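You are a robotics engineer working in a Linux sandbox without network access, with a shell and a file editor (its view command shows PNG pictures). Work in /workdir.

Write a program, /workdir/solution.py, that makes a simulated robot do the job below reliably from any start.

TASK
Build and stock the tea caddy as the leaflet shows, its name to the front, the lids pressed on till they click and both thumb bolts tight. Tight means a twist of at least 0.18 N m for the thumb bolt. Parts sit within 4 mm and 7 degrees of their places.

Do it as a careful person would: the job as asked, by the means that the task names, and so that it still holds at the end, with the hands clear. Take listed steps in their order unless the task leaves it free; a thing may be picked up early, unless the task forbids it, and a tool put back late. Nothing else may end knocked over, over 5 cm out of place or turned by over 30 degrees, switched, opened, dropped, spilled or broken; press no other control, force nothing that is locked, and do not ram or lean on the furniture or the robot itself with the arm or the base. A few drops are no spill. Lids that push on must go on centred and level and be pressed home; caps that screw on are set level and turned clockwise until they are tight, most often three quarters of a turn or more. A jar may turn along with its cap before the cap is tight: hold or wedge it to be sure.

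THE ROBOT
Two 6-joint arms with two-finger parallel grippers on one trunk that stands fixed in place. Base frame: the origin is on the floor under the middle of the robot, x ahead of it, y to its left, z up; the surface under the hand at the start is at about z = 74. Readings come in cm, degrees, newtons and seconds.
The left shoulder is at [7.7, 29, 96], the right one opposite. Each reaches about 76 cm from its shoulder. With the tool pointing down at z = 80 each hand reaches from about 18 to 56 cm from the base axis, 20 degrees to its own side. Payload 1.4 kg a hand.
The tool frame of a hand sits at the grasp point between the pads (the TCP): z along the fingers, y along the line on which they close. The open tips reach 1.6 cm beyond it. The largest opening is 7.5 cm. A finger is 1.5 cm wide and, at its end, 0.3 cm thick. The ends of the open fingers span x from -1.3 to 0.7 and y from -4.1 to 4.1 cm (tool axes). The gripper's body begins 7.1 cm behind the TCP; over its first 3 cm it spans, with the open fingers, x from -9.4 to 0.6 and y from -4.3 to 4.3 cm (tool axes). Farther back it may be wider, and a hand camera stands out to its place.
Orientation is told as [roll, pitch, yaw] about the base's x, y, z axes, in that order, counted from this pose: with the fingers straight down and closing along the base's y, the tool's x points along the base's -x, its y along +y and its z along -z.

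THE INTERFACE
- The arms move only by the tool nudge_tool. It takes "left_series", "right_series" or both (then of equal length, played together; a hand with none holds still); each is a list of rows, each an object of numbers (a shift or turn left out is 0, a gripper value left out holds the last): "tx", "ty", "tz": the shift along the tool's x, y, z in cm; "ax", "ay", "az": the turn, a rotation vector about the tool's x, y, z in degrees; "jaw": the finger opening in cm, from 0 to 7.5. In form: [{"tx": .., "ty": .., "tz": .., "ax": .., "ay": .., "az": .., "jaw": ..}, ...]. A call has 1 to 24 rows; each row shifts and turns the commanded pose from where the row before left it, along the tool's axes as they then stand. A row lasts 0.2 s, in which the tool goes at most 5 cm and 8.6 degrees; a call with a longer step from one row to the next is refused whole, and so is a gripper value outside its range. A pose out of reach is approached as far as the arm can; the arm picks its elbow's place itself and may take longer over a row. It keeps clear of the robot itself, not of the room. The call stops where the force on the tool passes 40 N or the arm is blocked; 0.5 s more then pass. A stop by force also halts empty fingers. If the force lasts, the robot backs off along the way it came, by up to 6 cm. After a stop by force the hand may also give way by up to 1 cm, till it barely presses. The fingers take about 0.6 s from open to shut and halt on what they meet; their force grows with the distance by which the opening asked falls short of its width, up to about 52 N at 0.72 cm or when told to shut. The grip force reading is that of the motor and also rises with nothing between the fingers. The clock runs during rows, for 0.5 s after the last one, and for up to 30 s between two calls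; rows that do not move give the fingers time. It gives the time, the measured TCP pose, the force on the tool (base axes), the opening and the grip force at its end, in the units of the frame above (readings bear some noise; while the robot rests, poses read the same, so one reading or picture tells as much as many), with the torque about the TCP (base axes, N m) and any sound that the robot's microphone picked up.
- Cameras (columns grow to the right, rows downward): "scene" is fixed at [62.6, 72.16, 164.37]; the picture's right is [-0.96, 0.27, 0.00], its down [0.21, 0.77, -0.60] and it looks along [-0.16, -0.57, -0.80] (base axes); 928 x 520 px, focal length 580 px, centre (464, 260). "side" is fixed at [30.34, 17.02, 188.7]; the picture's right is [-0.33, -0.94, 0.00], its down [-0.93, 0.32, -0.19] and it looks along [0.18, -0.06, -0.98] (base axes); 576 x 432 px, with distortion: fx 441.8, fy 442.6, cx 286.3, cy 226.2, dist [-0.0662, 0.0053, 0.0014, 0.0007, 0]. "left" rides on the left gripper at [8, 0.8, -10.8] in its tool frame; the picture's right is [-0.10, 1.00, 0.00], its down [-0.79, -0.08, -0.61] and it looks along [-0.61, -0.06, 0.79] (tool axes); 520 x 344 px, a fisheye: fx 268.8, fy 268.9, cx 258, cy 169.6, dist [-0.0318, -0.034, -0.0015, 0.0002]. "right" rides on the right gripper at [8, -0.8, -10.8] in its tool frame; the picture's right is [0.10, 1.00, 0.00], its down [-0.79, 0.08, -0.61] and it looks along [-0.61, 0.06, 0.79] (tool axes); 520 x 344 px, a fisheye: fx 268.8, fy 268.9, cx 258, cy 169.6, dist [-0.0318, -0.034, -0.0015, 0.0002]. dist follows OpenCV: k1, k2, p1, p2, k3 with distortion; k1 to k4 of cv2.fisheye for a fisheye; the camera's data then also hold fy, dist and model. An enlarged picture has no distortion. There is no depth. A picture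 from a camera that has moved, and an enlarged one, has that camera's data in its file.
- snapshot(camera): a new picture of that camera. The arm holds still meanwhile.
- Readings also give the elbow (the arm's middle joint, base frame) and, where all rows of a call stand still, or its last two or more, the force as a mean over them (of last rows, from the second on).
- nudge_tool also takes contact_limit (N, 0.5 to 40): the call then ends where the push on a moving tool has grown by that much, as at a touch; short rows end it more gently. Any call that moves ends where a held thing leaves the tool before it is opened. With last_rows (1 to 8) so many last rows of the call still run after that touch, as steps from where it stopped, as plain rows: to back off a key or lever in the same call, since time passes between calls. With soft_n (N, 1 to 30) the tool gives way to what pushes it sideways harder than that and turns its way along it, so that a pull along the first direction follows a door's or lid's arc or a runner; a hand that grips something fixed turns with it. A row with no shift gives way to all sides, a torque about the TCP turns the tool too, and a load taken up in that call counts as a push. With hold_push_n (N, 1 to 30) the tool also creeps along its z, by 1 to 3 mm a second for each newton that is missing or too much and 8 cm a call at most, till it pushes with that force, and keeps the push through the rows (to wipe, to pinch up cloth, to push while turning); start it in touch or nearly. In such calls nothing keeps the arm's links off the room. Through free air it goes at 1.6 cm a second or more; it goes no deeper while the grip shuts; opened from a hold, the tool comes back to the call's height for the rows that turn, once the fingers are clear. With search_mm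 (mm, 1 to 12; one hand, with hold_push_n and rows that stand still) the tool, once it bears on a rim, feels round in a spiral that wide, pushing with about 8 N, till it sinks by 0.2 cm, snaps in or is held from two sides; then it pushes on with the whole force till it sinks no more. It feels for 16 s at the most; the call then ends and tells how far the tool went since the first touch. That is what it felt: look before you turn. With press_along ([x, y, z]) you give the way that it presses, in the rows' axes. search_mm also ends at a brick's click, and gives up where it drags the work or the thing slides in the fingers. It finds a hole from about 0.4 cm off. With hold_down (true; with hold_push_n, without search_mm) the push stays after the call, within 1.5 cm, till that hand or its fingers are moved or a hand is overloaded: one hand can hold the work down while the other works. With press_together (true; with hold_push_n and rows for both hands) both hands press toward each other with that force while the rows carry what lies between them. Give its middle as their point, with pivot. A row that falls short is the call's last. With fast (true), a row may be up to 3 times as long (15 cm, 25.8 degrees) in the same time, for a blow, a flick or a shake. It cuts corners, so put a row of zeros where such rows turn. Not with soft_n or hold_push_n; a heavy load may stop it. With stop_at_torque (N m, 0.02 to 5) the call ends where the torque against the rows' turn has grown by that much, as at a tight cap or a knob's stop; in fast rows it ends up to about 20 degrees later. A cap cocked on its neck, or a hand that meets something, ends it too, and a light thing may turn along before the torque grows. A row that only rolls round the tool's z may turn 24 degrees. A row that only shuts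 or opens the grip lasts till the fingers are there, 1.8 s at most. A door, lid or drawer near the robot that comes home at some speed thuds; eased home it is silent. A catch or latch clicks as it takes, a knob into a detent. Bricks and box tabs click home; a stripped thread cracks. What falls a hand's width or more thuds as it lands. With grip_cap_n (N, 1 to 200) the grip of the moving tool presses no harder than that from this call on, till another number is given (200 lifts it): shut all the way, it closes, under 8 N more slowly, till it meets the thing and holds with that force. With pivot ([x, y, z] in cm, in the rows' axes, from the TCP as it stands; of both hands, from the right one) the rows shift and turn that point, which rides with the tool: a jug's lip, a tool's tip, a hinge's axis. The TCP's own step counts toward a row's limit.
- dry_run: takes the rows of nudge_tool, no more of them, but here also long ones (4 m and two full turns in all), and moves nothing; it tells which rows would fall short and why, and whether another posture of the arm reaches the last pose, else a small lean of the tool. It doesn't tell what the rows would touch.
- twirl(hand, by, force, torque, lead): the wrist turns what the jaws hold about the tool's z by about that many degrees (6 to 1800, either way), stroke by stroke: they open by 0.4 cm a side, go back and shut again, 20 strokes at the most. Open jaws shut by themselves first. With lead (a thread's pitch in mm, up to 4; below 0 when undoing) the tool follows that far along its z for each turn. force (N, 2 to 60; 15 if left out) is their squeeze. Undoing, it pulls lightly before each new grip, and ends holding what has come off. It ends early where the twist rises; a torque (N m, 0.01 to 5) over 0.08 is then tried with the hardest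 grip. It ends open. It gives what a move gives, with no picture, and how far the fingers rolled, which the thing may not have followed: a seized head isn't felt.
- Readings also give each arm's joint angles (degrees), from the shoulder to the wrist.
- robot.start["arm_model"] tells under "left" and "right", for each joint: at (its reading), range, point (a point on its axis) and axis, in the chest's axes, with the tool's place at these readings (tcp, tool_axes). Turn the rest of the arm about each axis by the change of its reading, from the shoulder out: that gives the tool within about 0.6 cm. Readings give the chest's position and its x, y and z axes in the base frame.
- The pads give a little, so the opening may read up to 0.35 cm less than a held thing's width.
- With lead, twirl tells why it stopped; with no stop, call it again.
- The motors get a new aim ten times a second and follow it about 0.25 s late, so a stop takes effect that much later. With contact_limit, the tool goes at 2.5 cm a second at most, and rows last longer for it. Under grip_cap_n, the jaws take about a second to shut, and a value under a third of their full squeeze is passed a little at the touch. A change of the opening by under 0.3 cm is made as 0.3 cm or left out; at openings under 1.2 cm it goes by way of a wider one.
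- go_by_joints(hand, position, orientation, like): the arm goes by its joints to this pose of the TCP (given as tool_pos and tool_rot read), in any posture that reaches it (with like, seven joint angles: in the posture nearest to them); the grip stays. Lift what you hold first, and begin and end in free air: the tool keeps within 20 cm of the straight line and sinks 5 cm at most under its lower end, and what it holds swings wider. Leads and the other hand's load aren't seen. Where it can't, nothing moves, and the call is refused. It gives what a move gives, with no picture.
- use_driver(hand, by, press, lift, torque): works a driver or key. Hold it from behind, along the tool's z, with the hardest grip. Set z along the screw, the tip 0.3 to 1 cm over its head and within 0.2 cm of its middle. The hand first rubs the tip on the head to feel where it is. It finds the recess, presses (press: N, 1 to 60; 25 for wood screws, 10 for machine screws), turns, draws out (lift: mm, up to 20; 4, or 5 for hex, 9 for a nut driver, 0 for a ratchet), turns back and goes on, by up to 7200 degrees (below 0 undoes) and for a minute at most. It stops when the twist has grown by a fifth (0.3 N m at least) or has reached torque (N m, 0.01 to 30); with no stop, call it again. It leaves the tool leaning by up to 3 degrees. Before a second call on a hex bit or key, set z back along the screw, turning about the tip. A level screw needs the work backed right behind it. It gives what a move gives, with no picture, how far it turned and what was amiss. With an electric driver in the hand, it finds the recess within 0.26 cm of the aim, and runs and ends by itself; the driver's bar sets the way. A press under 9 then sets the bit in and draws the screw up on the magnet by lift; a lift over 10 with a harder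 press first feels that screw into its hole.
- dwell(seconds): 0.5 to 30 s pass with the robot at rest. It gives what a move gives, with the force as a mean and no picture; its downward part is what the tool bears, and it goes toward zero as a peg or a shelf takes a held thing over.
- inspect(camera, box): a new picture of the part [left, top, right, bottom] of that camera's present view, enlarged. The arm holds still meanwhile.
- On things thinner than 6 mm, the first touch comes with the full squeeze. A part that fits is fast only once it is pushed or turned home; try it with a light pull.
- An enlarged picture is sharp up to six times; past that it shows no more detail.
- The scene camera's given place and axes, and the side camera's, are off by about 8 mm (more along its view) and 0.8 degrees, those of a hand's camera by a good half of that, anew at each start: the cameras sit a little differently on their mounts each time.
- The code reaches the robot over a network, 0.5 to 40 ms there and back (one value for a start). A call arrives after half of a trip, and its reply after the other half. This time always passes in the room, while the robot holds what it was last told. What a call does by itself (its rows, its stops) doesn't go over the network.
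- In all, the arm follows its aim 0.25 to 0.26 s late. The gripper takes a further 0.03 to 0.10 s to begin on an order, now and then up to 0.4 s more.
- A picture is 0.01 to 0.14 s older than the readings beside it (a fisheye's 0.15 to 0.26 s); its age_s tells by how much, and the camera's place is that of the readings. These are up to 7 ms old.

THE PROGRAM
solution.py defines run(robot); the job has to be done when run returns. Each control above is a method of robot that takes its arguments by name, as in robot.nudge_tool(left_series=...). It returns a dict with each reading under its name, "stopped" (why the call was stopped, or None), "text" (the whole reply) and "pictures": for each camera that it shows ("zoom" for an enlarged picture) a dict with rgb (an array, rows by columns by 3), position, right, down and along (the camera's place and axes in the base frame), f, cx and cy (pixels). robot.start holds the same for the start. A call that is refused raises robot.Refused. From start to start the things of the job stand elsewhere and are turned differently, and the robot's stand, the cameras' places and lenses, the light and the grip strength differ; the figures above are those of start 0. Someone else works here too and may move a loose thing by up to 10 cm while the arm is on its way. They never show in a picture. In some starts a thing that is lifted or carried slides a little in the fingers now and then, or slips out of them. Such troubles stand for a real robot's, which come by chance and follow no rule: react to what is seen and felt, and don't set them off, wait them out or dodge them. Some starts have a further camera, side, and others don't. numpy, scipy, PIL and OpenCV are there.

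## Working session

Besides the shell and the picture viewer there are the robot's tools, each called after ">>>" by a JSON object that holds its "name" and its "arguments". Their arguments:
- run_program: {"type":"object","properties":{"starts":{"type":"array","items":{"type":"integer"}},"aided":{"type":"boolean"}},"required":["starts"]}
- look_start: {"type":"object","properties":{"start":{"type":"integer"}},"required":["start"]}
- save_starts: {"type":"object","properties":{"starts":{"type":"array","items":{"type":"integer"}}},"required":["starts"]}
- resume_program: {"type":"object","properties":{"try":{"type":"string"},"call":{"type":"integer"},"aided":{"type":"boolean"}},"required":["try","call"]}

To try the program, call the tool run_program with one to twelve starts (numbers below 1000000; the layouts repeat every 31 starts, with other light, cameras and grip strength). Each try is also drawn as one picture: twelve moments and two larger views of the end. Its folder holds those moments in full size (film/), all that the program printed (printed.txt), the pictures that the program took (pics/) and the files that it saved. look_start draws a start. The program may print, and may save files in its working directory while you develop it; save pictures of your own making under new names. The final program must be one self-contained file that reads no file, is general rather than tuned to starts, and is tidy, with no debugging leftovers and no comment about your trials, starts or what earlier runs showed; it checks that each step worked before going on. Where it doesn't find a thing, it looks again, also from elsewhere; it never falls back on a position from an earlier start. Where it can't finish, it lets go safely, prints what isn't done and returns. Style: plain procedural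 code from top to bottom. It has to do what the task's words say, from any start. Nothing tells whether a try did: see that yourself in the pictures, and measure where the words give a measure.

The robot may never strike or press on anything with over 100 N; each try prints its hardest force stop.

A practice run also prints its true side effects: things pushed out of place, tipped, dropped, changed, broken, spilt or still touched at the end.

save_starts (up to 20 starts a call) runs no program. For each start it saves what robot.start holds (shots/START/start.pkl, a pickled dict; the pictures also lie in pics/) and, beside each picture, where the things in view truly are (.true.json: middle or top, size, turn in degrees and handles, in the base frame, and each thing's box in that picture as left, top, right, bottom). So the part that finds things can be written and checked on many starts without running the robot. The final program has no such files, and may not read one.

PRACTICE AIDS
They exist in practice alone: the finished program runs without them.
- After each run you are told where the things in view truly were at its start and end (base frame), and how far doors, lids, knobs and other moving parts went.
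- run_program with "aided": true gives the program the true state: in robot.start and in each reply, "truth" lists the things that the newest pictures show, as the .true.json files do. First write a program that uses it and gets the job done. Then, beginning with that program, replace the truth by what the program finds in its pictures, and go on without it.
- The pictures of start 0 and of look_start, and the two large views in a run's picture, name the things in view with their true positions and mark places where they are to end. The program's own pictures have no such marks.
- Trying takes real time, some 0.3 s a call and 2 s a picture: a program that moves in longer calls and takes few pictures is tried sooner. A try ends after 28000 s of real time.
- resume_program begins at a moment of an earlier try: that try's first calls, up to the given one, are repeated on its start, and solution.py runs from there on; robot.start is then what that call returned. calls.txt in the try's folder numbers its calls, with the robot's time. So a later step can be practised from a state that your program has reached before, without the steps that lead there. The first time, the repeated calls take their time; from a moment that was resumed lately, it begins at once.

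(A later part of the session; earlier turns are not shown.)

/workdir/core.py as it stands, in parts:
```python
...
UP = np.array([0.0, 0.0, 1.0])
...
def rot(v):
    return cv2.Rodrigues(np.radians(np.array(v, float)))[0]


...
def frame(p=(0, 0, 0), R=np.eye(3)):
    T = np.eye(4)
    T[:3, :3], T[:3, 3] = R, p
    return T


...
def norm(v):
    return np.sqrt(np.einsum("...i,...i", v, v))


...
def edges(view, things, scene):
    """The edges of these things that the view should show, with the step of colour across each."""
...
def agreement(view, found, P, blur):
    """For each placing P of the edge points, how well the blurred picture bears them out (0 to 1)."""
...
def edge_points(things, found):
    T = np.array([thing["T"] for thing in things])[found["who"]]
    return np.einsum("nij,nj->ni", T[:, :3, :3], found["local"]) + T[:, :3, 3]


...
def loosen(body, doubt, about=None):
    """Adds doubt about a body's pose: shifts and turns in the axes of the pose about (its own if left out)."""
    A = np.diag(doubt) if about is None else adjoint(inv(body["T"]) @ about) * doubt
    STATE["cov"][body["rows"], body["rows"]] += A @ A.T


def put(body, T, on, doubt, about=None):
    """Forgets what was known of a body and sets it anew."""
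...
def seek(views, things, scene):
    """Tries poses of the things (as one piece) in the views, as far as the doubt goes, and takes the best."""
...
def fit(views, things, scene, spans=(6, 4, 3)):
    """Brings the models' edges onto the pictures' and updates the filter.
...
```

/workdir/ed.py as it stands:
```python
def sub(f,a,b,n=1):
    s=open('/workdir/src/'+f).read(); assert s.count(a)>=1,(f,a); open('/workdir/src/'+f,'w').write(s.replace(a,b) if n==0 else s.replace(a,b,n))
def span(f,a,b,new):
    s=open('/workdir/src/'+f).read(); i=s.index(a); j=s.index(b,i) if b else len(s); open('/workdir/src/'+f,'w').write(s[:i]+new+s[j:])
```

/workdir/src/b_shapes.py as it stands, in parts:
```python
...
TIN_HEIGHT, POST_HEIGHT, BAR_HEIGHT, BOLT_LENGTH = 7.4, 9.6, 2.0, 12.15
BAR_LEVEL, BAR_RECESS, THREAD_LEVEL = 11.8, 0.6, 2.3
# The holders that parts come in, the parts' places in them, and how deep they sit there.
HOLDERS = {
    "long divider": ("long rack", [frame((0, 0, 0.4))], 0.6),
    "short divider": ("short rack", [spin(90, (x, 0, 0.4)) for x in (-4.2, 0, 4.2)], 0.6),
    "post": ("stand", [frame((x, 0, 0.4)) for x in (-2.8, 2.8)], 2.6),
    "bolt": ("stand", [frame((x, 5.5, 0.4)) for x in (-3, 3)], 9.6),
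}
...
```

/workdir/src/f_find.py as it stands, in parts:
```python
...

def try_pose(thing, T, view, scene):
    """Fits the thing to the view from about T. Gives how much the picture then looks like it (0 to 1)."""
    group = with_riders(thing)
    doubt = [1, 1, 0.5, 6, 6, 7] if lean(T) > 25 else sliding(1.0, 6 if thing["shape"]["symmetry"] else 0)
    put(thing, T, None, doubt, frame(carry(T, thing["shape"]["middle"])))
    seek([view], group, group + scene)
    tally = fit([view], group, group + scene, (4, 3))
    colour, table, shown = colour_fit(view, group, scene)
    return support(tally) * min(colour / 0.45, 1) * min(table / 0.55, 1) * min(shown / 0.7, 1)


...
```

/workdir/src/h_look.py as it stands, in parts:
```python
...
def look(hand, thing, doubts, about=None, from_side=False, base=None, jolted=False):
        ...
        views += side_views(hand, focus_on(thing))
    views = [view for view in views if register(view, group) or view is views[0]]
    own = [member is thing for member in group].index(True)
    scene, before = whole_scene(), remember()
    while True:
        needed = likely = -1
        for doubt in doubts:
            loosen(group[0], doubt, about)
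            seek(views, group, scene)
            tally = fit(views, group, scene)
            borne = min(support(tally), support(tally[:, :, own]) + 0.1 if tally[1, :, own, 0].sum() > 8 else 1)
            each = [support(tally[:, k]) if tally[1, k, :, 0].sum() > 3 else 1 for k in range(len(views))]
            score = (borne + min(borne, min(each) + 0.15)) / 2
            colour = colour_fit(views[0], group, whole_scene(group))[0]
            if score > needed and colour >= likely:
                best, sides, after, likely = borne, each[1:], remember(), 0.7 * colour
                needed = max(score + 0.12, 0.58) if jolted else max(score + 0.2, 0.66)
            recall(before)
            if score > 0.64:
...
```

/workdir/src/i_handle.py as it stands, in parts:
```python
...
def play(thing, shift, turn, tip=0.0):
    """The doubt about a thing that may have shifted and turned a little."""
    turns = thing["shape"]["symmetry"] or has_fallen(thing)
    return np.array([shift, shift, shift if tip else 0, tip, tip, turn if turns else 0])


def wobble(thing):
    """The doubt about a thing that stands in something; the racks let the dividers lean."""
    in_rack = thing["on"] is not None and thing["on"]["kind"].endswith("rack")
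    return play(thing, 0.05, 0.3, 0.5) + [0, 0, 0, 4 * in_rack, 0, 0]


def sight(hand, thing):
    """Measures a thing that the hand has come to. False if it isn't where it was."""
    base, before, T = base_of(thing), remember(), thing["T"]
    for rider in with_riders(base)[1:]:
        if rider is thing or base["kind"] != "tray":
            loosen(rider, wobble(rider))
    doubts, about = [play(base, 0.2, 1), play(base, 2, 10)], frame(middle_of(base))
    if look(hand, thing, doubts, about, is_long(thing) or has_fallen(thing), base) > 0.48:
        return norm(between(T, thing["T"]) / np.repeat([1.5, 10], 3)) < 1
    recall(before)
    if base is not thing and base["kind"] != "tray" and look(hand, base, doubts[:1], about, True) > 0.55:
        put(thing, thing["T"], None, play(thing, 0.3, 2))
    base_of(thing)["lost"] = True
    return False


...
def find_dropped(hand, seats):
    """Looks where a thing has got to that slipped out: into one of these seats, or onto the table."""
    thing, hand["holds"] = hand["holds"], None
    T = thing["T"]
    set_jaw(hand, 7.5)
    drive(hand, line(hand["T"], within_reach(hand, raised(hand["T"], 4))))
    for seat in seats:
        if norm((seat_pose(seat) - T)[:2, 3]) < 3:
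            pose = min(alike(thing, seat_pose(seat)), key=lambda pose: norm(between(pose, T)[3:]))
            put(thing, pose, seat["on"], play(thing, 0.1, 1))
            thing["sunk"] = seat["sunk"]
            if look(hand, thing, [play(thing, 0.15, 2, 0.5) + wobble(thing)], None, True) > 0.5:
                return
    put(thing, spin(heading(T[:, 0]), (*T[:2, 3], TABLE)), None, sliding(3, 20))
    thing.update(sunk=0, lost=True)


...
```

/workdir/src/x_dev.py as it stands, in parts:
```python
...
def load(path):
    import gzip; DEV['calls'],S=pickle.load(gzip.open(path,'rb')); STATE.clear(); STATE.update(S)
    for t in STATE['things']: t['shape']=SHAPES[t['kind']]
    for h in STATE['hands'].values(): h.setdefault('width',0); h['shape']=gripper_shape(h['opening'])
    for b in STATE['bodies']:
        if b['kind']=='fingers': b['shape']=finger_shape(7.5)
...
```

```bash
cd /workdir && cat > t40.py <<'EOF'
import pickle,sys,numpy as np
for run in sys.argv[1:]:
    f=open(run+'/rec.pkl','rb'); last={}; print(run)
    while True:
        try: op=pickle.load(f)
        except EOFError: break
        if op.get('calls',0)>260: break
        for n,c,r in op.get('replies',[]):
            L=r.get('truth')
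            if not L: continue
            L=L.get('things',L) if isinstance(L,dict) else L
            for t in L:
                if 'divider' in t['name'] or 'rack' in t['name']:
                    v=np.r_[t['centre'],t['tilt']/10]
                    if t['name'] in last and abs(v-last[t['name']]).max()>.25 and t['centre'][2]<76.2: print('  ',op['calls'],t['name'],t['centre'],t['yaw'],t['tilt'])
                    last[t['name']]=v
EOF
python3 t40.py runs/031_start{3,10,1} runs/028_start{1,5} runs/026_start{2,7,9}; cat replay.py
```

```text
runs/031_start3
   0 short divider [53.9, -25.8, 75.8] -85.0 0
   0 short divider [54.3, -30.0, 75.8] -85.0 0
   1 short divider [53.6, -21.6, 75.8] -85.0 0
   1 short divider [53.9, -25.8, 75.8] -85.0 0
   1 short divider [54.3, -30.0, 75.8] -85.0 0
   2 short divider [53.6, -21.6, 75.8] -85.0 0
   2 short divider [53.9, -25.8, 75.8] -85.0 0
   2 short divider [54.3, -30.0, 75.8] -85.0 0
   3 short divider [53.6, -21.6, 75.8] -85.0 0
   3 short divider [53.9, -25.8, 75.8] -85.0 0
   3 short divider [54.3, -30.0, 75.8] -85.0 0
   4 short divider [53.6, -21.6, 75.8] -85.0 0
   4 short divider [53.9, -25.8, 75.8] -85.0 0
   4 short divider [54.3, -30.0, 75.8] -85.0 0
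   5 short divider [53.6, -21.6, 75.8] -85.0 0
   5 short divider [53.9, -25.8, 75.8] -85.0 0
   5 short divider [54.3, -30.0, 75.8] -85.0 0
   6 short divider [53.6, -21.6, 75.8] -85.0 0
   6 short divider [53.9, -25.8, 75.8] -85.0 0
   6 short divider [54.3, -30.0, 75.8] -85.0 0
   7 short divider [53.6, -21.6, 75.8] -85.0 0
   7 short divider [53.9, -25.8, 75.8] -85.0 0
   7 short divider [54.3, -30.0, 75.8] -85.0 0
   8 short divider [53.6, -21.6, 75.8] -85.0 0
   8 short divider [53.9, -25.8, 75.8] -85.0 0
   8 short divider [54.3, -30.0, 75.8] -85.0 0
   9 short divider [53.6, -21.6, 75.8] -85.0 0
   9 short divider [53.9, -25.8, 75.8] -85.0 0
   9 short divider [54.3, -30.0, 75.8] -85.0 0
   10 short divider [53.6, -21.6, 75.8] -85.0 0
   10 short divider [53.9, -25.8, 75.8] -85.0 0
   10 short divider [54.3, -30.0, 75.8] -85.0 0
   11 short divider [53.6, -21.6, 75.8] -85.0 0
   11 short divider [53.9, -25.8, 75.8] -85.0 0
   11 short divider [54.3, -30.0, 75.8] -85.0 0
   12 short divider [53.6, -21.6, 75.8] -85.0 0
   12 short divider [53.9, -25.8, 75.8] -85.0 0
   12 short divider [54.3, -30.0, 75.8] -85.0 0
   13 short divider [53.6, -21.6, 75.8] -85.0 0
   13 short divider [53.9, -25.8, 75.8] -85.0 0
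   13 short divider [54.3, -30.0, 75.8] -85.0 0
   14 short divider [53.6, -21.6, 75.8] -85.0 0
   14 short divider [53.9, -25.8, 75.8] -85.0 0
   14 short divider [54.3, -30.0, 75.8] -85.0 0
   15 short divider [53.6, -21.6, 75.8] -85.0 0
   15 short divider [53.9, -25.8, 75.8] -85.0 0
   15 short divider [54.3, -30.0, 75.8] -85.0 0
   16 short divider [53.6, -21.6, 75.8] -85.0 0
   16 short divider [53.9, -25.8, 75.8] -85.0 0
   16 short divider [54.3, -30.0, 75.8] -85.0 0
   17 short divider [53.6, -21.6, 75.8] -85.0 0
   17 short divider [53.9, -25.8, 75.8] -85.0 0
   17 short divider [54.3, -30.0, 75.8] -85.0 0
   18 short divider [53.6, -21.6, 75.8] -85.0 0
   18 short divider [53.9, -25.8, 75.8] -85.0 0
   18 short divider [54.3, -30.0, 75.8] -85.0 0
   19 short divider [53.6, -21.6, 75.8] -85.0 0
   19 short divider [53.9, -25.8, 75.8] -85.0 0
   19 short divider [54.3, -30.0, 75.8] -85.0 0
   20 short divider [53.6, -21.6, 75.8] -85.0 0
   20 short divider [53.9, -25.8, 75.8] -85.0 0
   20 short divider [54.3, -30.0, 75.8] -85.0 0
   21 short divider [53.6, -21.6, 75.8] -85.0 0
   21 short divider [53.9, -25.8, 75.8] -85.0 0
   21 short divider [54.3, -30.0, 75.8] -85.0 0
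   22 short divider [53.6, -21.6, 75.8] -85.0 0
   22 short divider [53.9, -25.8, 75.8] -85.0 0
   22 short divider [54.3, -30.0, 75.8] -85.0 0
   23 short divider [53.6, -21.6, 75.8] -85.0 0
   23 short divider [53.9, -25.8, 75.8] -85.0 0
   23 short divider [54.3, -30.0, 75.8] -85.0 0
   24 short divider [53.6, -21.6, 75.8] -85.0 0
   24 short divider [53.9, -25.8, 75.8] -85.0 0
   24 short divider [54.3, -30.0, 75.8] -85.0 0
   25 short divider [53.6, -21.6, 75.8] -85.0 0
   25 short divider [53.9, -25.8, 75.8] -85.0 0
   25 short divider [54.3, -30.0, 75.8] -85.0 0
   26 short divider [53.6, -21.6, 75.8] -85.0 0
   26 short divider [53.9, -25.8, 75.8] -85.0 0
   26 short divider [54.3, -30.0, 75.8] -85.0 0
   27 short divider [53.6, -21.6, 75.8] -85.0 0
   27 short divider [53.9, -25.8, 75.8] -85.0 0
   27 short divider [54.3, -30.0, 75.8] -85.0 0
   28 short divider [53.6, -21.6, 75.8] -85.0 0
   28 short divider [53.9, -25.8, 75.8] -85.0 0
   28 short divider [54.3, -30.0, 75.8] -85.0 0
   29 short divider [53.6, -21.6, 75.8] -85.0 0
   29 short divider [53.9, -25.8, 75.8] -85.0 0
   29 short divider [54.3, -30.0, 75.8] -85.0 0
   30 short divider [53.6, -21.6, 75.8] -85.0 0
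   30 short divider [53.9, -25.8, 75.8] -85.0 0
   30 short divider [54.3, -30.0, 75.8] -85.0 0
   31 short divider [53.6, -21.6, 75.8] -85.0 0
   31 short divider [53.9, -25.8, 75.8] -85.0 0
   31 short divider [54.3, -30.0, 75.8] -85.0 0
   32 short divider [53.6, -21.6, 75.8] -85.0 0
   32 short divider [53.9, -25.8, 75.8] -85.0 0
   32 short divider [54.3, -30.0, 75.8] -85.0 0
   33 short divider [53.6, -21.6, 75.8] -85.0 0
   33 short divider [53.9, -25.8, 75.8] -85.0 0
   33 short divider [54.3, -30.0, 75.8] -85.0 0
   34 short divider [53.6, -21.6, 75.8] -85.0 0
   34 short divider [53.9, -25.8, 75.8] -85.0 0
   34 short divider [54.3, -30.0, 75.8] -85.0 0
   35 short divider [53.6, -21.6, 75.8] -85.0 0
   35 short divider [53.9, -25.8, 75.8] -85.0 0
   35 short divider [54.3, -30.0, 75.8] -85.0 0
   36 short divider [53.6, -21.6, 75.8] -85.0 0
   36 short divider [53.9, -25.8, 75.8] -85.0 0
   36 short divider [54.3, -30.0, 75.8] -85.0 0
   37 short divider [53.6, -21.6, 75.8] -85.0 0
   37 short divider [53.9, -25.8, 75.8] -85.0 0
   37 short divider [54.3, -30.0, 75.8] -85.0 0
   38 short divider [53.6, -21.6, 75.8] -85.0 0
   38 short divider [53.9, -25.8, 75.8] -85.0 0
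   38 short divider [54.3, -30.0, 75.8] -85.0 0
   39 short divider [53.6, -21.6, 75.8] -85.0 0
   39 short divider [53.9, -25.8, 75.8] -85.0 0
   39 short divider [54.3, -30.0, 75.8] -85.0 0
   40 short divider [53.6, -21.6, 75.8] -85.0 0
   40 short divider [53.9, -25.8, 75.8] -85.0 0
   40 short divider [54.3, -30.0, 75.8] -85.0 0
   41 short divider [53.6, -21.6, 75.8] -85.0 0
   41 short divider [53.9, -25.8, 75.8] -85.0 0
   41 short divider [54.3, -30.0, 75.8] -85.0 0
   42 short divider [53.6, -21.6, 75.8] -85.0 0
   42 short divider [53.9, -25.8, 75.8] -85.0 0
   42 short divider [54.3, -30.0, 75.8] -85.0 0
   43 short divider [53.6, -21.6, 75.8] -85.0 0
   43 short divider [53.9, -25.8, 75.8] -85.0 0
   43 short divider [54.3, -30.0, 75.8] -85.0 0
   44 short divider [53.6, -21.6, 75.8] -85.0 0
   44 short divider [53.9, -25.8, 75.8] -85.0 0
   44 short divider [54.3, -30.0, 75.8] -85.0 0
   45 short divider [53.6, -21.6, 75.8] -85.0 0
   45 short divider [53.9, -25.8, 75.8] -85.0 0
   45 short divider [54.3, -30.0, 75.8] -85.0 0
   46 short divider [53.6, -21.6, 75.8] -85.0 0
   46 short divider [53.9, -25.8, 75.8] -85.0 0
   46 short divider [54.3, -30.0, 75.8] -85.0 0
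   47 short divider [53.6, -21.6, 75.8] -85.0 0
   47 short divider [53.9, -25.8, 75.8] -85.0 0
   47 short divider [54.3, -30.0, 75.8] -85.0 0
   48 short divider [53.6, -21.6, 75.8] -85.0 0
   48 short divider [53.9, -25.8, 75.8] -85.0 0
   48 short divider [54.3, -30.0, 75.8] -85.0 0
   49 short divider [53.6, -21.6, 75.8] -85.0 0
   49 short divider [53.9, -25.8, 75.8] -85.0 0
   49 short divider [54.3, -30.0, 75.8] -85.0 0
   50 short divider [53.6, -21.6, 75.8] -85.0 0
   50 short divider [53.9, -25.8, 75.8] -85.0 0
   50 short divider [54.3, -30.0, 75.8] -85.0 0
   51 short divider [53.6, -21.6, 75.8] -85.0 0
   51 short divider [53.9, -25.8, 75.8] -85.0 0
   51 short divider [54.3, -30.0, 75.8] -85.0 0
   52 short divider [53.6, -21.6, 75.8] -85.0 0
   52 short divider [53.9, -25.8, 75.8] -85.0 0
   52 short divider [54.3, -30.0, 75.8] -85.0 0
   53 short divider [53.6, -21.6, 75.8] -85.0 0
   53 short divider [53.9, -25.8, 75.8] -85.0 0
   53 short divider [54.3, -30.0, 75.8] -85.0 0
   54 short divider [53.6, -21.6, 75.8] -85.0 0
   54 short divider [53.9, -25.8, 75.8] -85.0 0
   54 short divider [54.3, -30.0, 75.8] -85.0 0
   55 short divider [53.6, -21.6, 75.8] -85.0 0
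   55 short divider [53.9, -25.8, 75.8] -85.0 0
   55 short divider [54.3, -30.0, 75.8] -85.0 0
   56 short divider [53.6, -21.6, 75.8] -85.0 0
   56 short divider [53.9, -25.8, 75.8] -85.0 0
   56 short divider [54.3, -30.0, 75.8] -85.0 0
   57 short divider [53.6, -21.6, 75.8] -85.0 0
   57 short divider [53.9, -25.8, 75.8] -85.0 0
   57 short divider [54.3, -30.0, 75.8] -85.0 0
   58 short divider [53.6, -21.6, 75.8] -85.0 0
   58 short divider [53.9, -25.8, 75.8] -85.0 0
   58 short divider [54.3, -30.0, 75.8] -85.0 0
   59 short divider [53.6, -21.6, 75.8] -85.0 0
   59 short divider [53.9, -25.8, 75.8] -85.0 0
   59 short divider [54.3, -30.0, 75.8] -85.0 0
   60 short divider [53.6, -21.6, 75.8] -85.0 0
   60 short divider [53.9, -25.8, 75.8] -85.0 0
   60 short divider [54.3, -30.0, 75.8] -85.0 0
   61 short divider [53.6, -21.6, 75.8] -85.0 0
   61 short divider [53.9, -25.8, 75.8] -85.0 0
   61 short divider [54.3, -30.0, 75.8] -85.0 0
   62 short divider [53.6, -21.6, 75.8] -85.0 0
   62 short divider [53.9, -25.8, 75.8] -85.0 0
   62 short divider [54.3, -30.0, 75.8] -85.0 0
   62 short divider [53.6, -21.6, 75.8] -85.0 0
   62 short divider [53.9, -25.8, 75.8] -85.0 0
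   62 short divider [54.3, -30.0, 75.8] -85.0 0
   62 short divider [53.6, -21.6, 75.8] -85.0 0
   62 short divider [53.9, -25.8, 75.8] -85.0 0
   62 short divider [54.3, -30.0, 75.8] -85.0 0
   65 short divider [53.6, -21.6, 75.8] -85.0 0
   65 short divider [53.9, -25.8, 75.8] -85.0 0
   65 short divider [54.3, -30.0, 75.8] -85.0 0
   66 short divider [53.6, -21.6, 75.8] -85.0 0
   66 short divider [53.9, -25.8, 75.8] -85.0 0
   66 short divider [54.3, -30.0, 75.8] -85.0 0
   66 short divider [53.6, -21.6, 75.8] -85.0 0
   66 short divider [53.9, -25.8, 75.8] -85.0 0
   66 short divider [54.3, -30.0, 75.8] -85.0 0
   66 short divider [53.6, -21.6, 75.8] -85.0 0
   66 short divider [53.9, -25.8, 75.8] -85.0 0
   66 short divider [54.3, -30.0, 75.8] -85.0 0
   69 short divider [53.6, -21.6, 75.8] -85.0 0
   69 short divider [53.9, -25.8, 75.8] -85.0 0
   69 short divider [54.3, -30.0, 75.8] -85.0 0
   70 short divider [53.6, -21.6, 75.8] -85.0 0
   70 short divider [53.9, -25.8, 75.8] -85.0 0
   70 short divider [54.3, -30.0, 75.8] -85.0 0
   71 long divider [36.0, 0.4, 75.8] -89.0 3
   71 short divider [53.6, -21.6, 75.8] -85.0 0
   71 short divider [53.9, -25.8, 75.8] -85.0 0
   71 short divider [54.3, -30.0, 75.8] -85.0 0
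   72 short divider [53.6, -21.6, 75.8] -85.0 0
   72 short divider [53.9, -25.8, 75.8] -85.0 0
   72 short divider [54.3, -30.0, 75.8] -85.0 0
   73 short divider [53.6, -21.6, 75.8] -85.0 0
   73 short divider [53.9, -25.8, 75.8] -85.0 0
   73 short divider [54.3, -30.0, 75.8] -85.0 0
   73 short divider [53.6, -21.6, 75.8] -85.0 0
   73 short divider [53.9, -25.8, 75.8] -85.0 0
   73 short divider [54.3, -30.0, 75.8] -85.0 0
   73 short divider [53.6, -21.6, 75.8] -85.0 0
   73 short divider [53.9, -25.8, 75.8] -85.0 0
   73 short divider [54.3, -30.0, 75.8] -85.0 0
   76 short divider [53.6, -21.6, 75.8] -85.0 0
   76 short divider [53.9, -25.8, 75.8] -85.0 0
   76 short divider [54.3, -30.0, 75.8] -85.0 0
   77 short divider [53.6, -21.6, 75.8] -85.0 0
   77 short divider [53.9, -25.8, 75.8] -85.0 0
   77 short divider [54.3, -30.0, 75.8] -85.0 0
   77 short divider [53.6, -21.6, 75.8] -85.0 0
   77 short divider [53.9, -25.8, 75.8] -85.0 0
   77 short divider [54.3, -30.0, 75.8] -85.0 0
   77 short divider [53.6, -21.6, 75.8] -85.0 0
   77 short divider [53.9, -25.8, 75.8] -85.0 0
   77 short divider [54.3, -30.0, 75.8] -85.0 0
   80 short divider [53.6, -21.6, 75.8] -85.0 0
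   80 short divider [53.9, -25.8, 75.8] -85.0 0
   80 short divider [54.3, -30.0, 75.8] -85.0 0
   81 short divider [53.6, -21.6, 75.8] -85.0 0
   81 short divider [53.9, -25.8, 75.8] -85.0 0
   81 short divider [54.3, -30.0, 75.8] -85.0 0
   82 short divider [53.6, -21.6, 75.8] -85.0 0
   82 short divider [53.9, -25.8, 75.8] -85.0 0
   82 short divider [54.3, -30.0, 75.8] -85.0 0
   83 short divider [53.6, -21.6, 75.8] -85.0 0
   83 short divider [53.9, -25.8, 75.8] -85.0 0
   83 short divider [54.3, -30.0, 75.8] -85.0 0
   84 short divider [53.6, -21.6, 75.8] -85.0 0
   84 short divider [53.9, -25.8, 75.8] -85.0 0
   84 short divider [54.3, -30.0, 75.8] -85.0 0
   85 short divider [53.6, -21.6, 75.8] -85.0 0
   85 short divider [53.9, -25.8, 75.8] -85.0 0
   85 short divider [54.3, -30.0, 75.8] -85.0 0
   86 short divider [53.6, -21.6, 75.8] -85.0 0
   86 short divider [53.9, -25.8, 75.8] -85.0 0
   86 short divider [54.3, -30.0, 75.8] -85.0 0
   86 short divider [53.6, -21.6, 75.8] -85.0 0
   86 short divider [53.9, -25.8, 75.8] -85.0 0
   86 short divider [54.3, -30.0, 75.8] -85.0 0
   86 short divider [53.6, -21.6, 75.8] -85.0 0
   86 short divider [53.9, -25.8, 75.8] -85.0 0
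   86 short divider [54.3, -30.0, 75.8] -85.0 0
   89 short divider [53.6, -21.6, 75.8] -85.0 0
   89 short divider [53.9, -25.8, 75.8] -85.0 0
   89 short divider [54.3, -30.0, 75.8] -85.0 0
   90 short divider [53.6, -21.6, 75.8] -85.0 0
   90 short divider [53.9, -25.8, 75.8] -85.0 0
   90 short divider [54.3, -30.0, 75.8] -85.0 0
   91 short divider [53.6, -21.6, 75.8] -85.0 0
   91 short divider [53.9, -25.8, 75.8] -85.0 0
   91 short divider [54.3, -30.0, 75.8] -85.0 0
   91 short divider [53.6, -21.6, 75.8] -85.0 0
   91 short divider [53.9, -25.8, 75.8] -85.0 0
   91 short divider [54.3, -30.0, 75.8] -85.0 0
   91 short divider [53.6, -21.6, 75.8] -85.0 0
   91 short divider [53.9, -25.8, 75.8] -85.0 0
   91 short divider [54.3, -30.0, 75.8] -85.0 0
   94 short divider [53.6, -21.6, 75.8] -85.0 0
   94 short divider [53.9, -25.8, 75.8] -85.0 0
   94 short divider [54.3, -30.0, 75.8] -85.0 0
   95 short divider [53.6, -21.6, 75.8] -85.0 0
   95 short divider [53.9, -25.8, 75.8] -85.0 0
   95 short divider [54.3, -30.0, 75.8] -85.0 0
   96 short divider [53.6, -21.6, 75.8] -85.0 0
   96 short divider [53.9, -25.8, 75.8] -85.0 0
   96 short divider [54.3, -30.0, 75.8] -85.0 0
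   97 short divider [53.6, -21.6, 75.8] -85.0 0
   97 short divider [53.9, -25.8, 75.8] -85.0 0
   97 short divider [54.3, -30.0, 75.8] -85.0 0
   97 short divider [53.6, -21.6, 75.8] -85.0 0
   97 short divider [53.9, -25.8, 75.8] -85.0 0
   97 short divider [54.3, -30.0, 75.8] -85.0 0
   97 short divider [53.6, -21.6, 75.8] -85.0 0
   97 short divider [53.9, -25.8, 75.8] -85.0 0
   97 short divider [54.3, -30.0, 75.8] -85.0 0
   100 short divider [53.6, -21.6, 75.8] -85.0 0
   100 short divider [53.9, -25.8, 75.8] -85.0 0
   100 short divider [54.3, -30.0, 75.8] -85.0 0
   101 short divider [53.6, -21.6, 75.8] -85.0 0
   101 short divider [53.9, -25.8, 75.8] -85.0 0
   101 short divider [54.3, -30.0, 75.8] -85.0 0
   102 short divider [53.6, -21.6, 75.8] -85.0 0
   102 short divider [53.9, -25.8, 75.8] -85.0 0
   102 short divider [54.3, -30.0, 75.8] -85.0 0
   103 short divider [53.6, -21.6, 75.8] -85.0 0
   103 short divider [53.9, -25.8, 75.8] -85.0 0
   103 short divider [54.3, -30.0, 75.8] -85.0 0
   104 short divider [53.6, -21.6, 75.8] -85.0 0
< truncated lines 315-2549 >
....8, 75.8] -87.0 0
   18 short divider [37.9, -26.0, 75.8] -87.0 0
   19 short divider [37.4, -17.6, 75.8] -87.0 0
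   19 short divider [37.6, -21.8, 75.8] -87.0 0
   19 short divider [37.9, -26.0, 75.8] -87.0 0
   19 short divider [37.4, -17.6, 75.8] -87.0 0
   19 short divider [37.6, -21.8, 75.8] -87.0 0
   19 short divider [37.9, -26.0, 75.8] -87.0 0
   19 short divider [37.4, -17.6, 75.8] -87.0 0
   19 short divider [37.6, -21.8, 75.8] -87.0 0
   19 short divider [37.9, -26.0, 75.8] -87.0 0
   22 short divider [37.4, -17.6, 75.8] -87.0 0
   22 short divider [37.6, -21.8, 75.8] -87.0 0
   22 short divider [37.9, -26.0, 75.8] -87.0 0
   23 short divider [37.4, -17.6, 75.8] -87.0 0
   23 short divider [37.6, -21.8, 75.8] -87.0 0
   23 short divider [37.9, -26.0, 75.8] -87.0 0
   23 short divider [37.4, -17.6, 75.8] -87.0 0
   23 short divider [37.6, -21.8, 75.8] -87.0 0
   23 short divider [37.9, -26.0, 75.8] -87.0 0
   23 short divider [37.4, -17.6, 75.8] -87.0 0
   23 short divider [37.6, -21.8, 75.8] -87.0 0
   23 short divider [37.9, -26.0, 75.8] -87.0 0
   26 short divider [37.4, -17.6, 75.8] -87.0 0
   26 short divider [37.6, -21.8, 75.8] -87.0 0
   26 short divider [37.9, -26.0, 75.8] -87.0 0
   27 short divider [37.4, -17.6, 75.8] -87.0 0
   27 short divider [37.6, -21.8, 75.8] -87.0 0
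   27 short divider [37.9, -26.0, 75.8] -87.0 0
   28 short divider [37.4, -17.6, 75.8] -87.0 0
   28 short divider [37.6, -21.8, 75.8] -87.0 0
   28 short divider [37.9, -26.0, 75.8] -87.0 0
   29 short divider [37.4, -17.6, 75.8] -87.0 0
   29 short divider [37.6, -21.8, 75.8] -87.0 0
   29 short divider [37.9, -26.0, 75.8] -87.0 0
   30 short divider [37.4, -17.6, 75.8] -87.0 0
   30 short divider [37.6, -21.8, 75.8] -87.0 0
   30 short divider [37.9, -26.0, 75.8] -87.0 0
   30 short divider [37.4, -17.6, 75.8] -87.0 0
   30 short divider [37.6, -21.8, 75.8] -87.0 0
   30 short divider [37.9, -26.0, 75.8] -87.0 0
   30 short divider [37.4, -17.6, 75.8] -87.0 0
   30 short divider [37.6, -21.8, 75.8] -87.0 0
   30 short divider [37.9, -26.0, 75.8] -87.0 0
   33 short divider [37.4, -17.6, 75.8] -87.0 0
   33 short divider [37.6, -21.8, 75.8] -87.0 0
   33 short divider [37.9, -26.0, 75.8] -87.0 0
   34 short divider [37.4, -17.6, 75.8] -87.0 0
   34 short divider [37.6, -21.8, 75.8] -87.0 0
   34 short divider [37.9, -26.0, 75.8] -87.0 0
   34 short divider [37.4, -17.6, 75.8] -87.0 0
   34 short divider [37.6, -21.8, 75.8] -87.0 0
   34 short divider [37.9, -26.0, 75.8] -87.0 0
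   34 short divider [37.4, -17.6, 75.8] -87.0 0
   34 short divider [37.6, -21.8, 75.8] -87.0 0
   34 short divider [37.9, -26.0, 75.8] -87.0 0
   37 short divider [37.4, -17.6, 75.8] -87.0 0
   37 short divider [37.6, -21.8, 75.8] -87.0 0
   37 short divider [37.9, -26.0, 75.8] -87.0 0
   38 short divider [37.4, -17.6, 75.8] -87.0 0
   38 short divider [37.6, -21.8, 75.8] -87.0 0
   38 short divider [37.9, -26.0, 75.8] -87.0 0
   39 short divider [37.4, -17.6, 75.8] -87.0 0
   39 short divider [37.6, -21.8, 75.8] -87.0 0
   39 short divider [37.9, -26.0, 75.8] -87.0 0
   40 short divider [37.4, -17.6, 75.8] -87.0 0
   40 short divider [37.6, -21.8, 75.8] -87.0 0
   40 short divider [37.9, -26.0, 75.8] -87.0 0
   41 short divider [37.4, -17.6, 75.8] -87.0 0
   41 short divider [37.6, -21.8, 75.8] -87.0 0
   41 short divider [37.9, -26.0, 75.8] -87.0 0
   41 short divider [37.4, -17.6, 75.8] -87.0 0
   41 short divider [37.6, -21.8, 75.8] -87.0 0
   41 short divider [37.9, -26.0, 75.8] -87.0 0
   41 short divider [37.4, -17.6, 75.8] -87.0 0
   41 short divider [37.6, -21.8, 75.8] -87.0 0
   41 short divider [37.9, -26.0, 75.8] -87.0 0
   44 short divider [37.4, -17.6, 75.8] -87.0 0
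   44 short divider [37.6, -21.8, 75.8] -87.0 0
   44 short divider [37.9, -26.0, 75.8] -87.0 0
   45 short divider [37.4, -17.6, 75.8] -87.0 0
   45 short divider [37.6, -21.8, 75.8] -87.0 0
   45 short divider [37.9, -26.0, 75.8] -87.0 0
   46 short divider [37.4, -17.6, 75.8] -87.0 0
   46 short divider [37.6, -21.8, 75.8] -87.0 0
   46 short divider [37.9, -26.0, 75.8] -87.0 0
   46 short divider [37.4, -17.6, 75.8] -87.0 0
   46 short divider [37.6, -21.8, 75.8] -87.0 0
   46 short divider [37.9, -26.0, 75.8] -87.0 0
   46 short divider [37.4, -17.6, 75.8] -87.0 0
   46 short divider [37.6, -21.8, 75.8] -87.0 0
   46 short divider [37.9, -26.0, 75.8] -87.0 0
   49 short divider [37.4, -17.6, 75.8] -87.0 0
   49 short divider [37.6, -21.8, 75.8] -87.0 0
   49 short divider [37.9, -26.0, 75.8] -87.0 0
   50 short divider [37.4, -17.6, 75.8] -87.0 0
   50 short divider [37.6, -21.8, 75.8] -87.0 0
   50 short divider [37.9, -26.0, 75.8] -87.0 0
   51 short divider [37.4, -17.6, 75.8] -87.0 0
   51 short divider [37.6, -21.8, 75.8] -87.0 0
   51 short divider [37.9, -26.0, 75.8] -87.0 0
   52 short divider [37.4, -17.6, 75.8] -87.0 0
   52 short divider [37.6, -21.8, 75.8] -87.0 0
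   52 short divider [37.9, -26.0, 75.8] -87.0 0
   53 short divider [37.4, -17.6, 75.8] -87.0 0
   53 short divider [37.6, -21.8, 75.8] -87.0 0
   53 short divider [37.9, -26.0, 75.8] -87.0 0
   53 short divider [37.4, -17.6, 75.8] -87.0 0
   53 short divider [37.6, -21.8, 75.8] -87.0 0
   53 short divider [37.9, -26.0, 75.8] -87.0 0
   53 short divider [37.4, -17.6, 75.8] -87.0 0
   53 short divider [37.6, -21.8, 75.8] -87.0 0
   53 short divider [37.9, -26.0, 75.8] -87.0 0
   56 short divider [37.4, -17.6, 75.8] -87.0 0
   56 short divider [37.6, -21.8, 75.8] -87.0 0
   56 short divider [37.9, -26.0, 75.8] -87.0 0
   57 short divider [37.4, -17.6, 75.8] -87.0 0
   57 short divider [37.6, -21.8, 75.8] -87.0 0
   57 short divider [37.9, -26.0, 75.8] -87.0 0
   58 short divider [37.4, -17.6, 75.8] -87.0 0
   58 short divider [37.6, -21.8, 75.8] -87.0 0
   58 short divider [37.9, -26.0, 75.8] -87.0 0
   59 short divider [37.4, -17.6, 75.8] -87.0 0
   59 short divider [37.6, -21.8, 75.8] -87.0 0
   59 short divider [37.9, -26.0, 75.8] -87.0 0
   60 short divider [37.4, -17.6, 75.8] -87.0 0
   60 short divider [37.6, -21.8, 75.8] -87.0 0
   60 short divider [37.9, -26.0, 75.8] -87.0 0
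   61 short divider [37.4, -17.6, 75.8] -87.0 0
   61 short divider [37.6, -21.8, 75.8] -87.0 0
   61 short divider [37.9, -26.0, 75.8] -87.0 0
   62 short divider [37.4, -17.6, 75.8] -87.0 0
   62 short divider [37.6, -21.8, 75.8] -87.0 0
   62 short divider [37.9, -26.0, 75.8] -87.0 0
   63 short divider [37.4, -17.6, 75.8] -87.0 0
   63 short divider [37.6, -21.8, 75.8] -87.0 0
   63 short divider [37.9, -26.0, 75.8] -87.0 0
   64 short divider [37.4, -17.5, 75.8] -87.0 0
   64 short divider [37.6, -21.8, 75.8] -87.0 0
   64 short divider [37.9, -26.0, 75.8] -87.0 0
   65 short divider [37.6, -21.6, 75.8] -87.0 0
   65 short divider [37.8, -25.8, 75.8] -87.0 0
   66 short divider [37.6, -21.6, 75.8] -87.0 0
   66 short divider [37.8, -25.8, 75.8] -87.0 0
   66 short divider [37.6, -21.6, 75.8] -87.0 0
   66 short divider [37.8, -25.8, 75.8] -87.0 0
   66 short divider [37.6, -21.6, 75.8] -87.0 0
   66 short divider [37.8, -25.8, 75.8] -87.0 0
   69 short divider [37.6, -21.6, 75.8] -87.0 0
   69 short divider [37.8, -25.8, 75.8] -87.0 0
   70 short divider [37.6, -21.6, 75.8] -87.0 0
   70 short divider [37.8, -25.8, 75.8] -87.0 0
   70 short divider [37.6, -21.6, 75.8] -87.0 0
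   70 short divider [37.8, -25.8, 75.8] -87.0 0
   70 short divider [37.6, -21.6, 75.8] -87.0 0
   70 short divider [37.8, -25.8, 75.8] -87.0 0
   73 short divider [37.6, -21.6, 75.8] -87.0 0
   73 short divider [37.8, -25.8, 75.8] -87.0 0
   74 short divider [37.6, -21.6, 75.8] -87.0 0
   74 short divider [37.8, -25.8, 75.8] -87.0 0
   75 short divider [37.6, -21.6, 75.8] -87.0 0
   75 short divider [37.8, -25.8, 75.8] -87.0 0
   75 short divider [37.6, -21.6, 75.8] -87.0 0
   75 short divider [37.8, -25.8, 75.8] -87.0 0
   75 short divider [37.6, -21.6, 75.8] -87.0 0
   75 short divider [37.8, -25.8, 75.8] -87.0 0
   78 short divider [37.6, -21.6, 75.8] -87.0 0
   78 short divider [37.8, -25.8, 75.8] -87.0 0
   79 short divider [37.6, -21.6, 75.8] -87.0 0
   79 short divider [37.8, -25.8, 75.8] -87.0 0
   80 short divider [37.6, -21.6, 75.8] -87.0 0
   80 short divider [37.8, -25.8, 75.8] -87.0 0
   80 short divider [37.6, -21.6, 75.8] -87.0 0
   80 short divider [37.8, -25.8, 75.8] -87.0 0
   80 short divider [37.6, -21.6, 75.8] -87.0 0
   80 short divider [37.8, -25.8, 75.8] -87.0 0
   83 short divider [37.6, -21.6, 75.8] -87.0 0
   83 short divider [37.8, -25.8, 75.8] -87.0 0
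   84 short divider [37.6, -21.6, 75.8] -87.0 0
   84 short divider [37.8, -25.8, 75.8] -87.0 0
   85 short divider [37.6, -21.6, 75.8] -87.0 0
   85 short divider [37.8, -25.8, 75.8] -87.0 0
   85 short divider [37.6, -21.6, 75.8] -87.0 0
   85 short divider [37.8, -25.8, 75.8] -87.0 0
   85 short divider [37.6, -21.6, 75.8] -87.0 0
   85 short divider [37.8, -25.8, 75.8] -87.0 0
   88 short divider [37.6, -21.6, 75.8] -87.0 0
   88 short divider [37.8, -25.8, 75.8] -87.0 0
   89 short divider [37.6, -21.6, 75.8] -87.0 0
   89 short divider [37.8, -25.8, 75.8] -87.0 0
   90 short divider [37.6, -21.6, 75.8] -87.0 0
   90 short divider [37.8, -25.8, 75.8] -87.0 0
   91 short divider [37.6, -21.6, 75.8] -87.0 0
   91 short divider [37.8, -25.8, 75.8] -87.0 0
   92 short divider [37.6, -21.6, 75.8] -87.0 0
   92 short divider [37.8, -25.8, 75.8] -87.0 0
   93 short divider [37.6, -21.6, 75.8] -87.0 0
   93 short divider [37.8, -25.8, 75.8] -87.0 0
   94 short divider [37.6, -21.6, 75.8] -87.0 0
   94 short divider [37.8, -25.8, 75.8] -87.0 0
   95 short divider [37.6, -21.6, 75.8] -87.0 0
   95 short divider [37.8, -25.8, 75.8] -87.0 0
   96 short divider [37.6, -21.6, 75.8] -87.0 0
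   96 short divider [37.8, -25.8, 75.8] -87.0 0
   97 short divider [37.6, -21.6, 75.8] -87.0 0
   97 short divider [37.8, -25.8, 75.8] -87.0 0
   98 short divider [37.6, -21.6, 75.8] -87.0 0
   98 short divider [37.8, -25.8, 75.8] -87.0 0
   99 short divider [37.6, -21.6, 75.8] -87.0 0
   99 short divider [37.8, -25.8, 75.8] -87.0 0
   100 short divider [37.6, -21.6, 75.8] -87.0 0
   100 short divider [37.8, -25.8, 75.8] -87.0 0
   101 short divider [37.6, -21.6, 75.8] -87.0 0
   101 short divider [37.8, -25.8, 75.8] -87.0 0
   102 short divider [37.8, -25.8, 75.8] -87.0 0
   103 short divider [37.8, -25.8, 75.8] -87.0 0
   103 short divider [37.8, -25.8, 75.8] -87.0 0
   103 short divider [37.8, -25.8, 75.8] -87.0 0
   106 short divider [37.8, -25.8, 75.8] -87.0 0
   107 short divider [37.8, -25.8, 75.8] -87.0 0
   107 short divider [37.8, -25.8, 75.8] -87.0 0
   107 short divider [37.8, -25.8, 75.8] -87.0 0
   110 short divider [37.8, -25.8, 75.8] -87.0 0
   111 short divider [37.8, -25.8, 75.8] -87.0 0
   112 short divider [37.8, -25.8, 75.8] -87.0 0
   113 short divider [37.8, -25.8, 75.8] -87.0 0
   114 short divider [37.8, -25.8, 75.8] -87.0 0
   114 short divider [37.8, -25.8, 75.8] -87.0 0
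   114 short divider [37.8, -25.8, 75.8] -87.0 0
   117 short divider [37.8, -25.8, 75.8] -87.0 0
   118 short divider [37.8, -25.8, 75.8] -87.0 0
   119 short divider [37.8, -25.8, 75.8] -87.0 0
   120 short divider [37.8, -25.8, 75.8] -87.0 0
   121 short divider [37.8, -25.8, 75.8] -87.0 0
   122 short divider [37.8, -25.8, 75.8] -87.0 0
   123 short divider [37.8, -25.8, 75.8] -87.0 0
   124 short divider [37.8, -25.8, 75.8] -87.0 0
   125 short divider [37.8, -25.8, 75.8] -87.0 0
   126 short divider [37.8, -25.8, 75.8] -87.0 0
   127 short divider [37.8, -25.8, 75.8] -87.0 0
   128 short divider [37.8, -25.8, 75.8] -87.0 0
   129 short divider [37.8, -25.7, 75.8] -87.0 1
"""replay.py run_dir [from_look to_look]: reruns the recorded filter operations with the present core."""
import sys,os
src=open('/workdir/core.py').read()
for ch in os.environ.get('CH','').split('&&'):
    if ch: a,b=ch.split('=>'); assert a in src,a; src=src.replace(a,b)
exec(src); exec(open('/workdir/src/x_dev.py').read())
def unpacked(r): return dict(r,pictures={n:dict(p,rgb=cv2.imdecode(p['rgb'],cv2.IMREAD_UNCHANGED)) for n,p in r['pictures'].items()})
class Fake:
    def __getattr__(s,n):
        def f(**k):
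            for i,(m,c,r) in enumerate(s.left):
                if m==n and c==k.get('camera'):
                    del s.left[i]
                    if r.get('truth'): DEV['truth']=r['truth']
                    return unpacked(r)
            raise KeyError((n,k.get('camera')))
        return f
fake=Fake(); VIEWS={}
def side_views(hand,focus):
    out=[]
    for m,c,r in list(fake.left):
        if m=='inspect':
            cam=STATE['cameras'][c]; put(cam,cam['on']['T'],cam['on'],VIEW_DOUBT,frame(focus.mean(0))); out.append(make_view(fake.inspect(camera=c)['pictures']['zoom'],cam))
    return out
def decode(x):
    if isinstance(x,tuple) and len(x)==2 and isinstance(x[0],str): return STATE['bodies'][x[1]] if x[0]=='body' else VIEWS.get(x[1]) or START_VIEWS[0]
    if isinstance(x,dict): return {k:decode(v) for k,v in x.items()}
    if isinstance(x,list): return [decode(v) for v in x]
    return x
def replay(d,out,hook=None,last=10**9,ov=None,mark=os.environ.get('MARK','survey')):
    f=open(d+'/rec.pkl','rb'); op=pickle.load(f); fake.start=unpacked(op['start']); DEV.update(depth=1,n=0,log=open(out,'w'),ovdir='/workdir/tmp/'); os.makedirs('/workdir/tmp/ov',exist_ok=True)
    first=0
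    if mark and os.path.exists(d+f'/state_{mark}.pkl'): load(d+f'/state_{mark}.pkl'); STATE['robot']=fake; first=DEV['calls']
    elif op['path']: load(op['path']); STATE['robot']=fake; take_readings(fake.start)
    else: set_up(fake)
    starts={n:c['whole'] for n,c in STATE['cameras'].items()}
    while True:
        try: op=pickle.load(f)
        except EOFError: break
        if op['looks']>=last: break
        if op['calls']<first or op['calls']==first and first and op['name'] in ('put','loosen','search','put_in','register'): continue
        DEV['calls'],DEV['n']=op['calls'],op['looks']; DEV['ov']=bool(ov) and ov[0]<=op['looks']+1<=ov[1]; fake.left=list(op['replies'])
        for t,(s,dn,l) in zip(STATE['things'],op['flags']): t.update(sunk=s,done=dn)
        for h,(ho,p) in zip(STATE['hands'].values(),op['hands']): h.update(holds=decode(ho),parked=p)
        if op['name']=='calibrate_camera': START_VIEWS[:]=[starts[decode(op['args'][0])['side']]]
        a,k=decode(op['args']),decode(op['kw'])
        for h,w in zip(STATE['hands'].values(),op.get('widths',())): h['width']=w
        if op['name']=='take_hold' and 'widths' not in op: a[0]['width']=GRIPS[a[1]['kind']][0]
        try: r=globals()[op['name']](*a,**k)
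        except Dropped: r=None
        if op['name']=='take_view':
            VIEWS[op['n']]=r
            for n in [n for n in VIEWS if n<op['n']-12]: del VIEWS[n]
        if hook: hook(op,a,r)
START_VIEWS=[None]
if __name__=='__main__':
    a=[int(x) for x in sys.argv[2:]]; replay(sys.argv[1],'/workdir/tmp/replay_%s.txt'%os.path.basename(sys.argv[1].rstrip('/')),last=a[1] if a else 10**9,ov=a)
```

```bash
cd /workdir && cat > t40.py <<'EOF'
import pickle,sys,numpy as np
for run in sys.argv[1:]:
    f=open(run+'/rec.pkl','rb'); seen=[]
    while True:
        try: op=pickle.load(f)
        except EOFError: break
        if op.get('calls',0)>260: break
        for n,c,r in op.get('replies',[]):
            L=r.get('truth')
            if not L: continue
            L=L.get('things',L) if isinstance(L,dict) else L
            for t in L:
                if 'divider' in t['name'] and t['tilt']>10 and t['centre'][2]<76.2 and all(np.hypot(*(np.array(t['centre'])-c)[:2])>1.5 for c in seen) and len(seen)<4:
                    print(run,op['calls'],t['name'],t['centre'],t['yaw'],t['tilt']); seen.append(t['centre'])
EOF
python3 t40.py runs/031_start{3,10,1,0} runs/028_start{1,5} runs/026_start{2,7,9} | head -20; grep -n "PLAN short" runs/031_start10/log.txt | head -1; sed -n 45,56p runs/031_start10/log.txt | cut -c1-200
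```

```text
runs/031_start3 158 short divider [54.3, -30.1, 75.8] -85.0 21
runs/031_start10 78 short divider [58.9, -8.2, 75.8] -93.0 21
runs/031_start10 78 short divider [58.6, -12.3, 75.8] -93.0 12
52:72/100 PLAN short divider 1.7 left [-3. 35.  0.] [ 2.6  -0.    2.21] direct 2s
65/90 look#8 long divider 0.52 x2 le0.66/56 ri0.58/87 sc0.41/127 d [-0.02  0.   -0.   -0.02  0.18 -0.03] at [  0.11  -0.05   4.47   0.02   0.08 179.93] true [0.1 0.  4.5] yaw 0 tilt 0
66/95   drive l 4 T True dq [-0.11  1.12  1.16 -2.28  0.08 -0.04] eq [-0.04  0.14 -0.23  0.24  0.08  0.07] e [-0.    0.09 -0.01] F [ 0. -1.  0.] o 0.42
67/97   drive l 5 T True dq [ 0.08  1.91  1.92 -4.   -0.06 -0.05] eq [ 0.24 -0.21 -0.48  0.86  0.06  0.08] e [-0.07 -0.13  0.37] F [-0. -1.  4.] o 0.42
69/100   drive l 4  True dq [-0.01 -3.01 -3.18  6.2  -0.   -0.01] eq [-0.    0.06 -0.33  0.16  0.03  0.01] e [0.08 0.05 0.1 ] F [ 1. -0. -1.] o 1.64
72/100   register ['scene'] True 0.50 of 684
72/100 look#9 long divider 0.80  le0.96/94 ri0.73/74 sc0.72/113 d [-0.01 -0.01 -0.09  0.18  0.46 -0.09] at [  0.01   0.01   1.11   0.18   0.46 179.91] true [0.  0.  1.2] yaw 0 tilt 0
72/100 MARK 0 real 221
72/100 PLAN short divider 1.7 left [-3. 35.  0.] [ 2.6  -0.    2.21] direct 2s
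73/108   drive l 23  True dq [ 21.76  13.49 -28.93 -12.66  28.57 105.38] eq [-0.06 -0.51  0.94 -0.71 -0.02 -0.25] e [-0.14 -0.    0.09] F [-3.  3. -0.] o 2.92
74/108 look#10 short divider 0.97  le0.97/198 d [-0.    0.07  0.    2.19  0.04 -0.01] at [ 21.83   8.41   0.4    2.19   0.04 -90.72] true [21.72  8.26  0.4 ] yaw -1 tilt 0
75/111   drive l 6  True dq [ -0.57   0.75  10.23 -12.01  -1.3    0.76] eq [ 0.09  0.23 -0.22  0.35  0.24  0.1 ] e [-0.09  0.06 -0.15] F [ 1. -1.  1.] o 2.92
76/111 look#11 short divider 0.93  le0.93/190 d [ 0.01 -0.03 -0.02 -0.59 -0.01 -0.12] at [ 21.73   8.49   0.38   1.6    0.04 -90.76] true [21.72  8.26  0.4 ] yaw -1 tilt 0
```

```bash
cd /workdir && cat > tmp/p.py <<'EOF'
from ed import *
sub('f_find.py','''def try_pose(thing, T, view, scene):''','''def in_rack(thing):
    return thing["on"] is not None and thing["on"]["kind"].endswith("rack")


def tip_in_rack(divider, tip):
    """Sets a divider into the nearest slot of its rack, leaning by so much."""
    slot = min(HOLDERS[divider["kind"]][1], key=lambda slot: norm((slot - divider["local"])[:3, 3]))
    T = divider["on"]["T"] @ slot @ frame(UP / 3, rot([tip, 0, 0])) @ frame(-UP / 3)
    put(divider, T, divider["on"], np.array([0.05, 0.05, 0.05, 3, 0.5, 0.3]))


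def find_leans(views, group, scene):
    """In its rack a divider stands upright or leans over to either side: takes for each what the views show."""
    for divider in filter(in_rack, group):
        scores = {}
        for tip in (0, -RACK_LEAN, RACK_LEAN):
            tip_in_rack(divider, tip)
            shown = [(view, edges(view, [divider], scene)) for view in views]
            scores[tip] = sum(agreement(view, found, edge_points([divider], found)[None], 3)[0]
                              for view, found in shown if len(found["uv"]) >= 10)
        tip_in_rack(divider, max(scores, key=scores.get))


def measure(views, group, scene, spans=(6, 4, 3)):
    """Seeks and fits a thing with its riders. Leaning dividers then count as upright, for the fingers right them."""
    find_leans(views, group, scene)
    seek(views, group, scene)
    find_leans(views, group, scene)
    tally = fit(views, group, scene, spans)
    for divider in filter(in_rack, group):
        tip_in_rack(divider, 0)
    return tally


def try_pose(thing, T, view, scene):''')
sub('f_find.py','''    seek([view], group, group + scene)
    tally = fit([view], group, group + scene, (4, 3))
''','''    tally = measure([view], group, group + scene, (4, 3))
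''')
sub('h_look.py','''            seek(views, group, scene)
            tally = fit(views, group, scene)
''','''            tally = measure(views, group, scene)
''')
sub('b_shapes.py','''BAR_LEVEL, BAR_RECESS, THREAD_LEVEL = 11.8, 0.6, 2.3''','''BAR_LEVEL, BAR_RECESS, THREAD_LEVEL, RACK_LEAN = 11.8, 0.6, 2.3, 21''')
span('i_handle.py','def wobble(thing):','def sight(','')
sub('i_handle.py','loosen(rider, wobble(rider))','loosen(rider, play(rider, 0.05, 0.3, 0.5))')
sub('i_handle.py','[play(thing, 0.15, 2, 0.5) + wobble(thing)]','[play(thing, 0.2, 2, 1)]')
EOF
PYTHONPATH=. python3 tmp/p.py && ./build.sh e2.py && (export OMP_NUM_THREADS=1; MARK=1 python3 replay.py runs/031_start10 18 18 & MARK=1 python3 replay.py runs/031_start3 33 33; wait) ; grep "look#" tmp/replay_031_start10.txt | cut -c1-200; grep "look#" tmp/replay_031_start3.txt | cut -c1-200 | sed -n '1,2p;$p'; grep "look#\(25\|26\) " runs/031_start3/log.txt | cut -c1-200
```

```text
111/166 look#18 short divider 0.96  ri0.96/142 d [ 0.02 -0.05  0.04  2.43  0.03 -0.01] at [ 30.2    8.24   0.4    0.     0.   -91.02] true [30.44  8.07  0.4 ] yaw -1 tilt 21
151/231 look#25 short divider 0.98  ri0.98/229 d [-0.01  0.05  0.07  2.61  0.17 -0.01] at [ 24.79   7.01   0.4   -0.    -0.   -78.67] true [24.73  6.72  0.4 ] yaw 11 tilt 0
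153/233 look#26 short divider 0.84  ri0.93/178 d [ 0.  0.  0.  0. -0.  0.] at [ 24.79   7.04   0.4   -0.    -0.   -78.55] true [24.73  6.72  0.4 ] yaw 11 tilt 0
183/270 look#33 short divider 0.97  ri0.97/96 d [-0.03 -0.05 -0.03  7.42  0.29  0.01] at [ 28.67   7.74   0.4   -0.    -0.   -78.57] true [28.97  7.57  0.4 ] yaw 11 tilt 21
152/231 look#25 short divider 0.97  ri0.97/186 d [-0.   -0.01 -0.01  1.14 -0.1  -0.07] at [ 24.75   7.     0.32  -1.47  -0.27 -78.62] true [24.73  6.72  0.4 ] yaw 11 tilt 0
154/233 look#26 short divider 0.83  ri0.92/188 d [-0.01 -0.04  0.01 -1.16 -0.05  0.  ] at [ 24.68   7.02   0.33  -2.63  -0.32 -78.57] true [24.73  6.72  0.4 ] yaw 11 tilt 0
```

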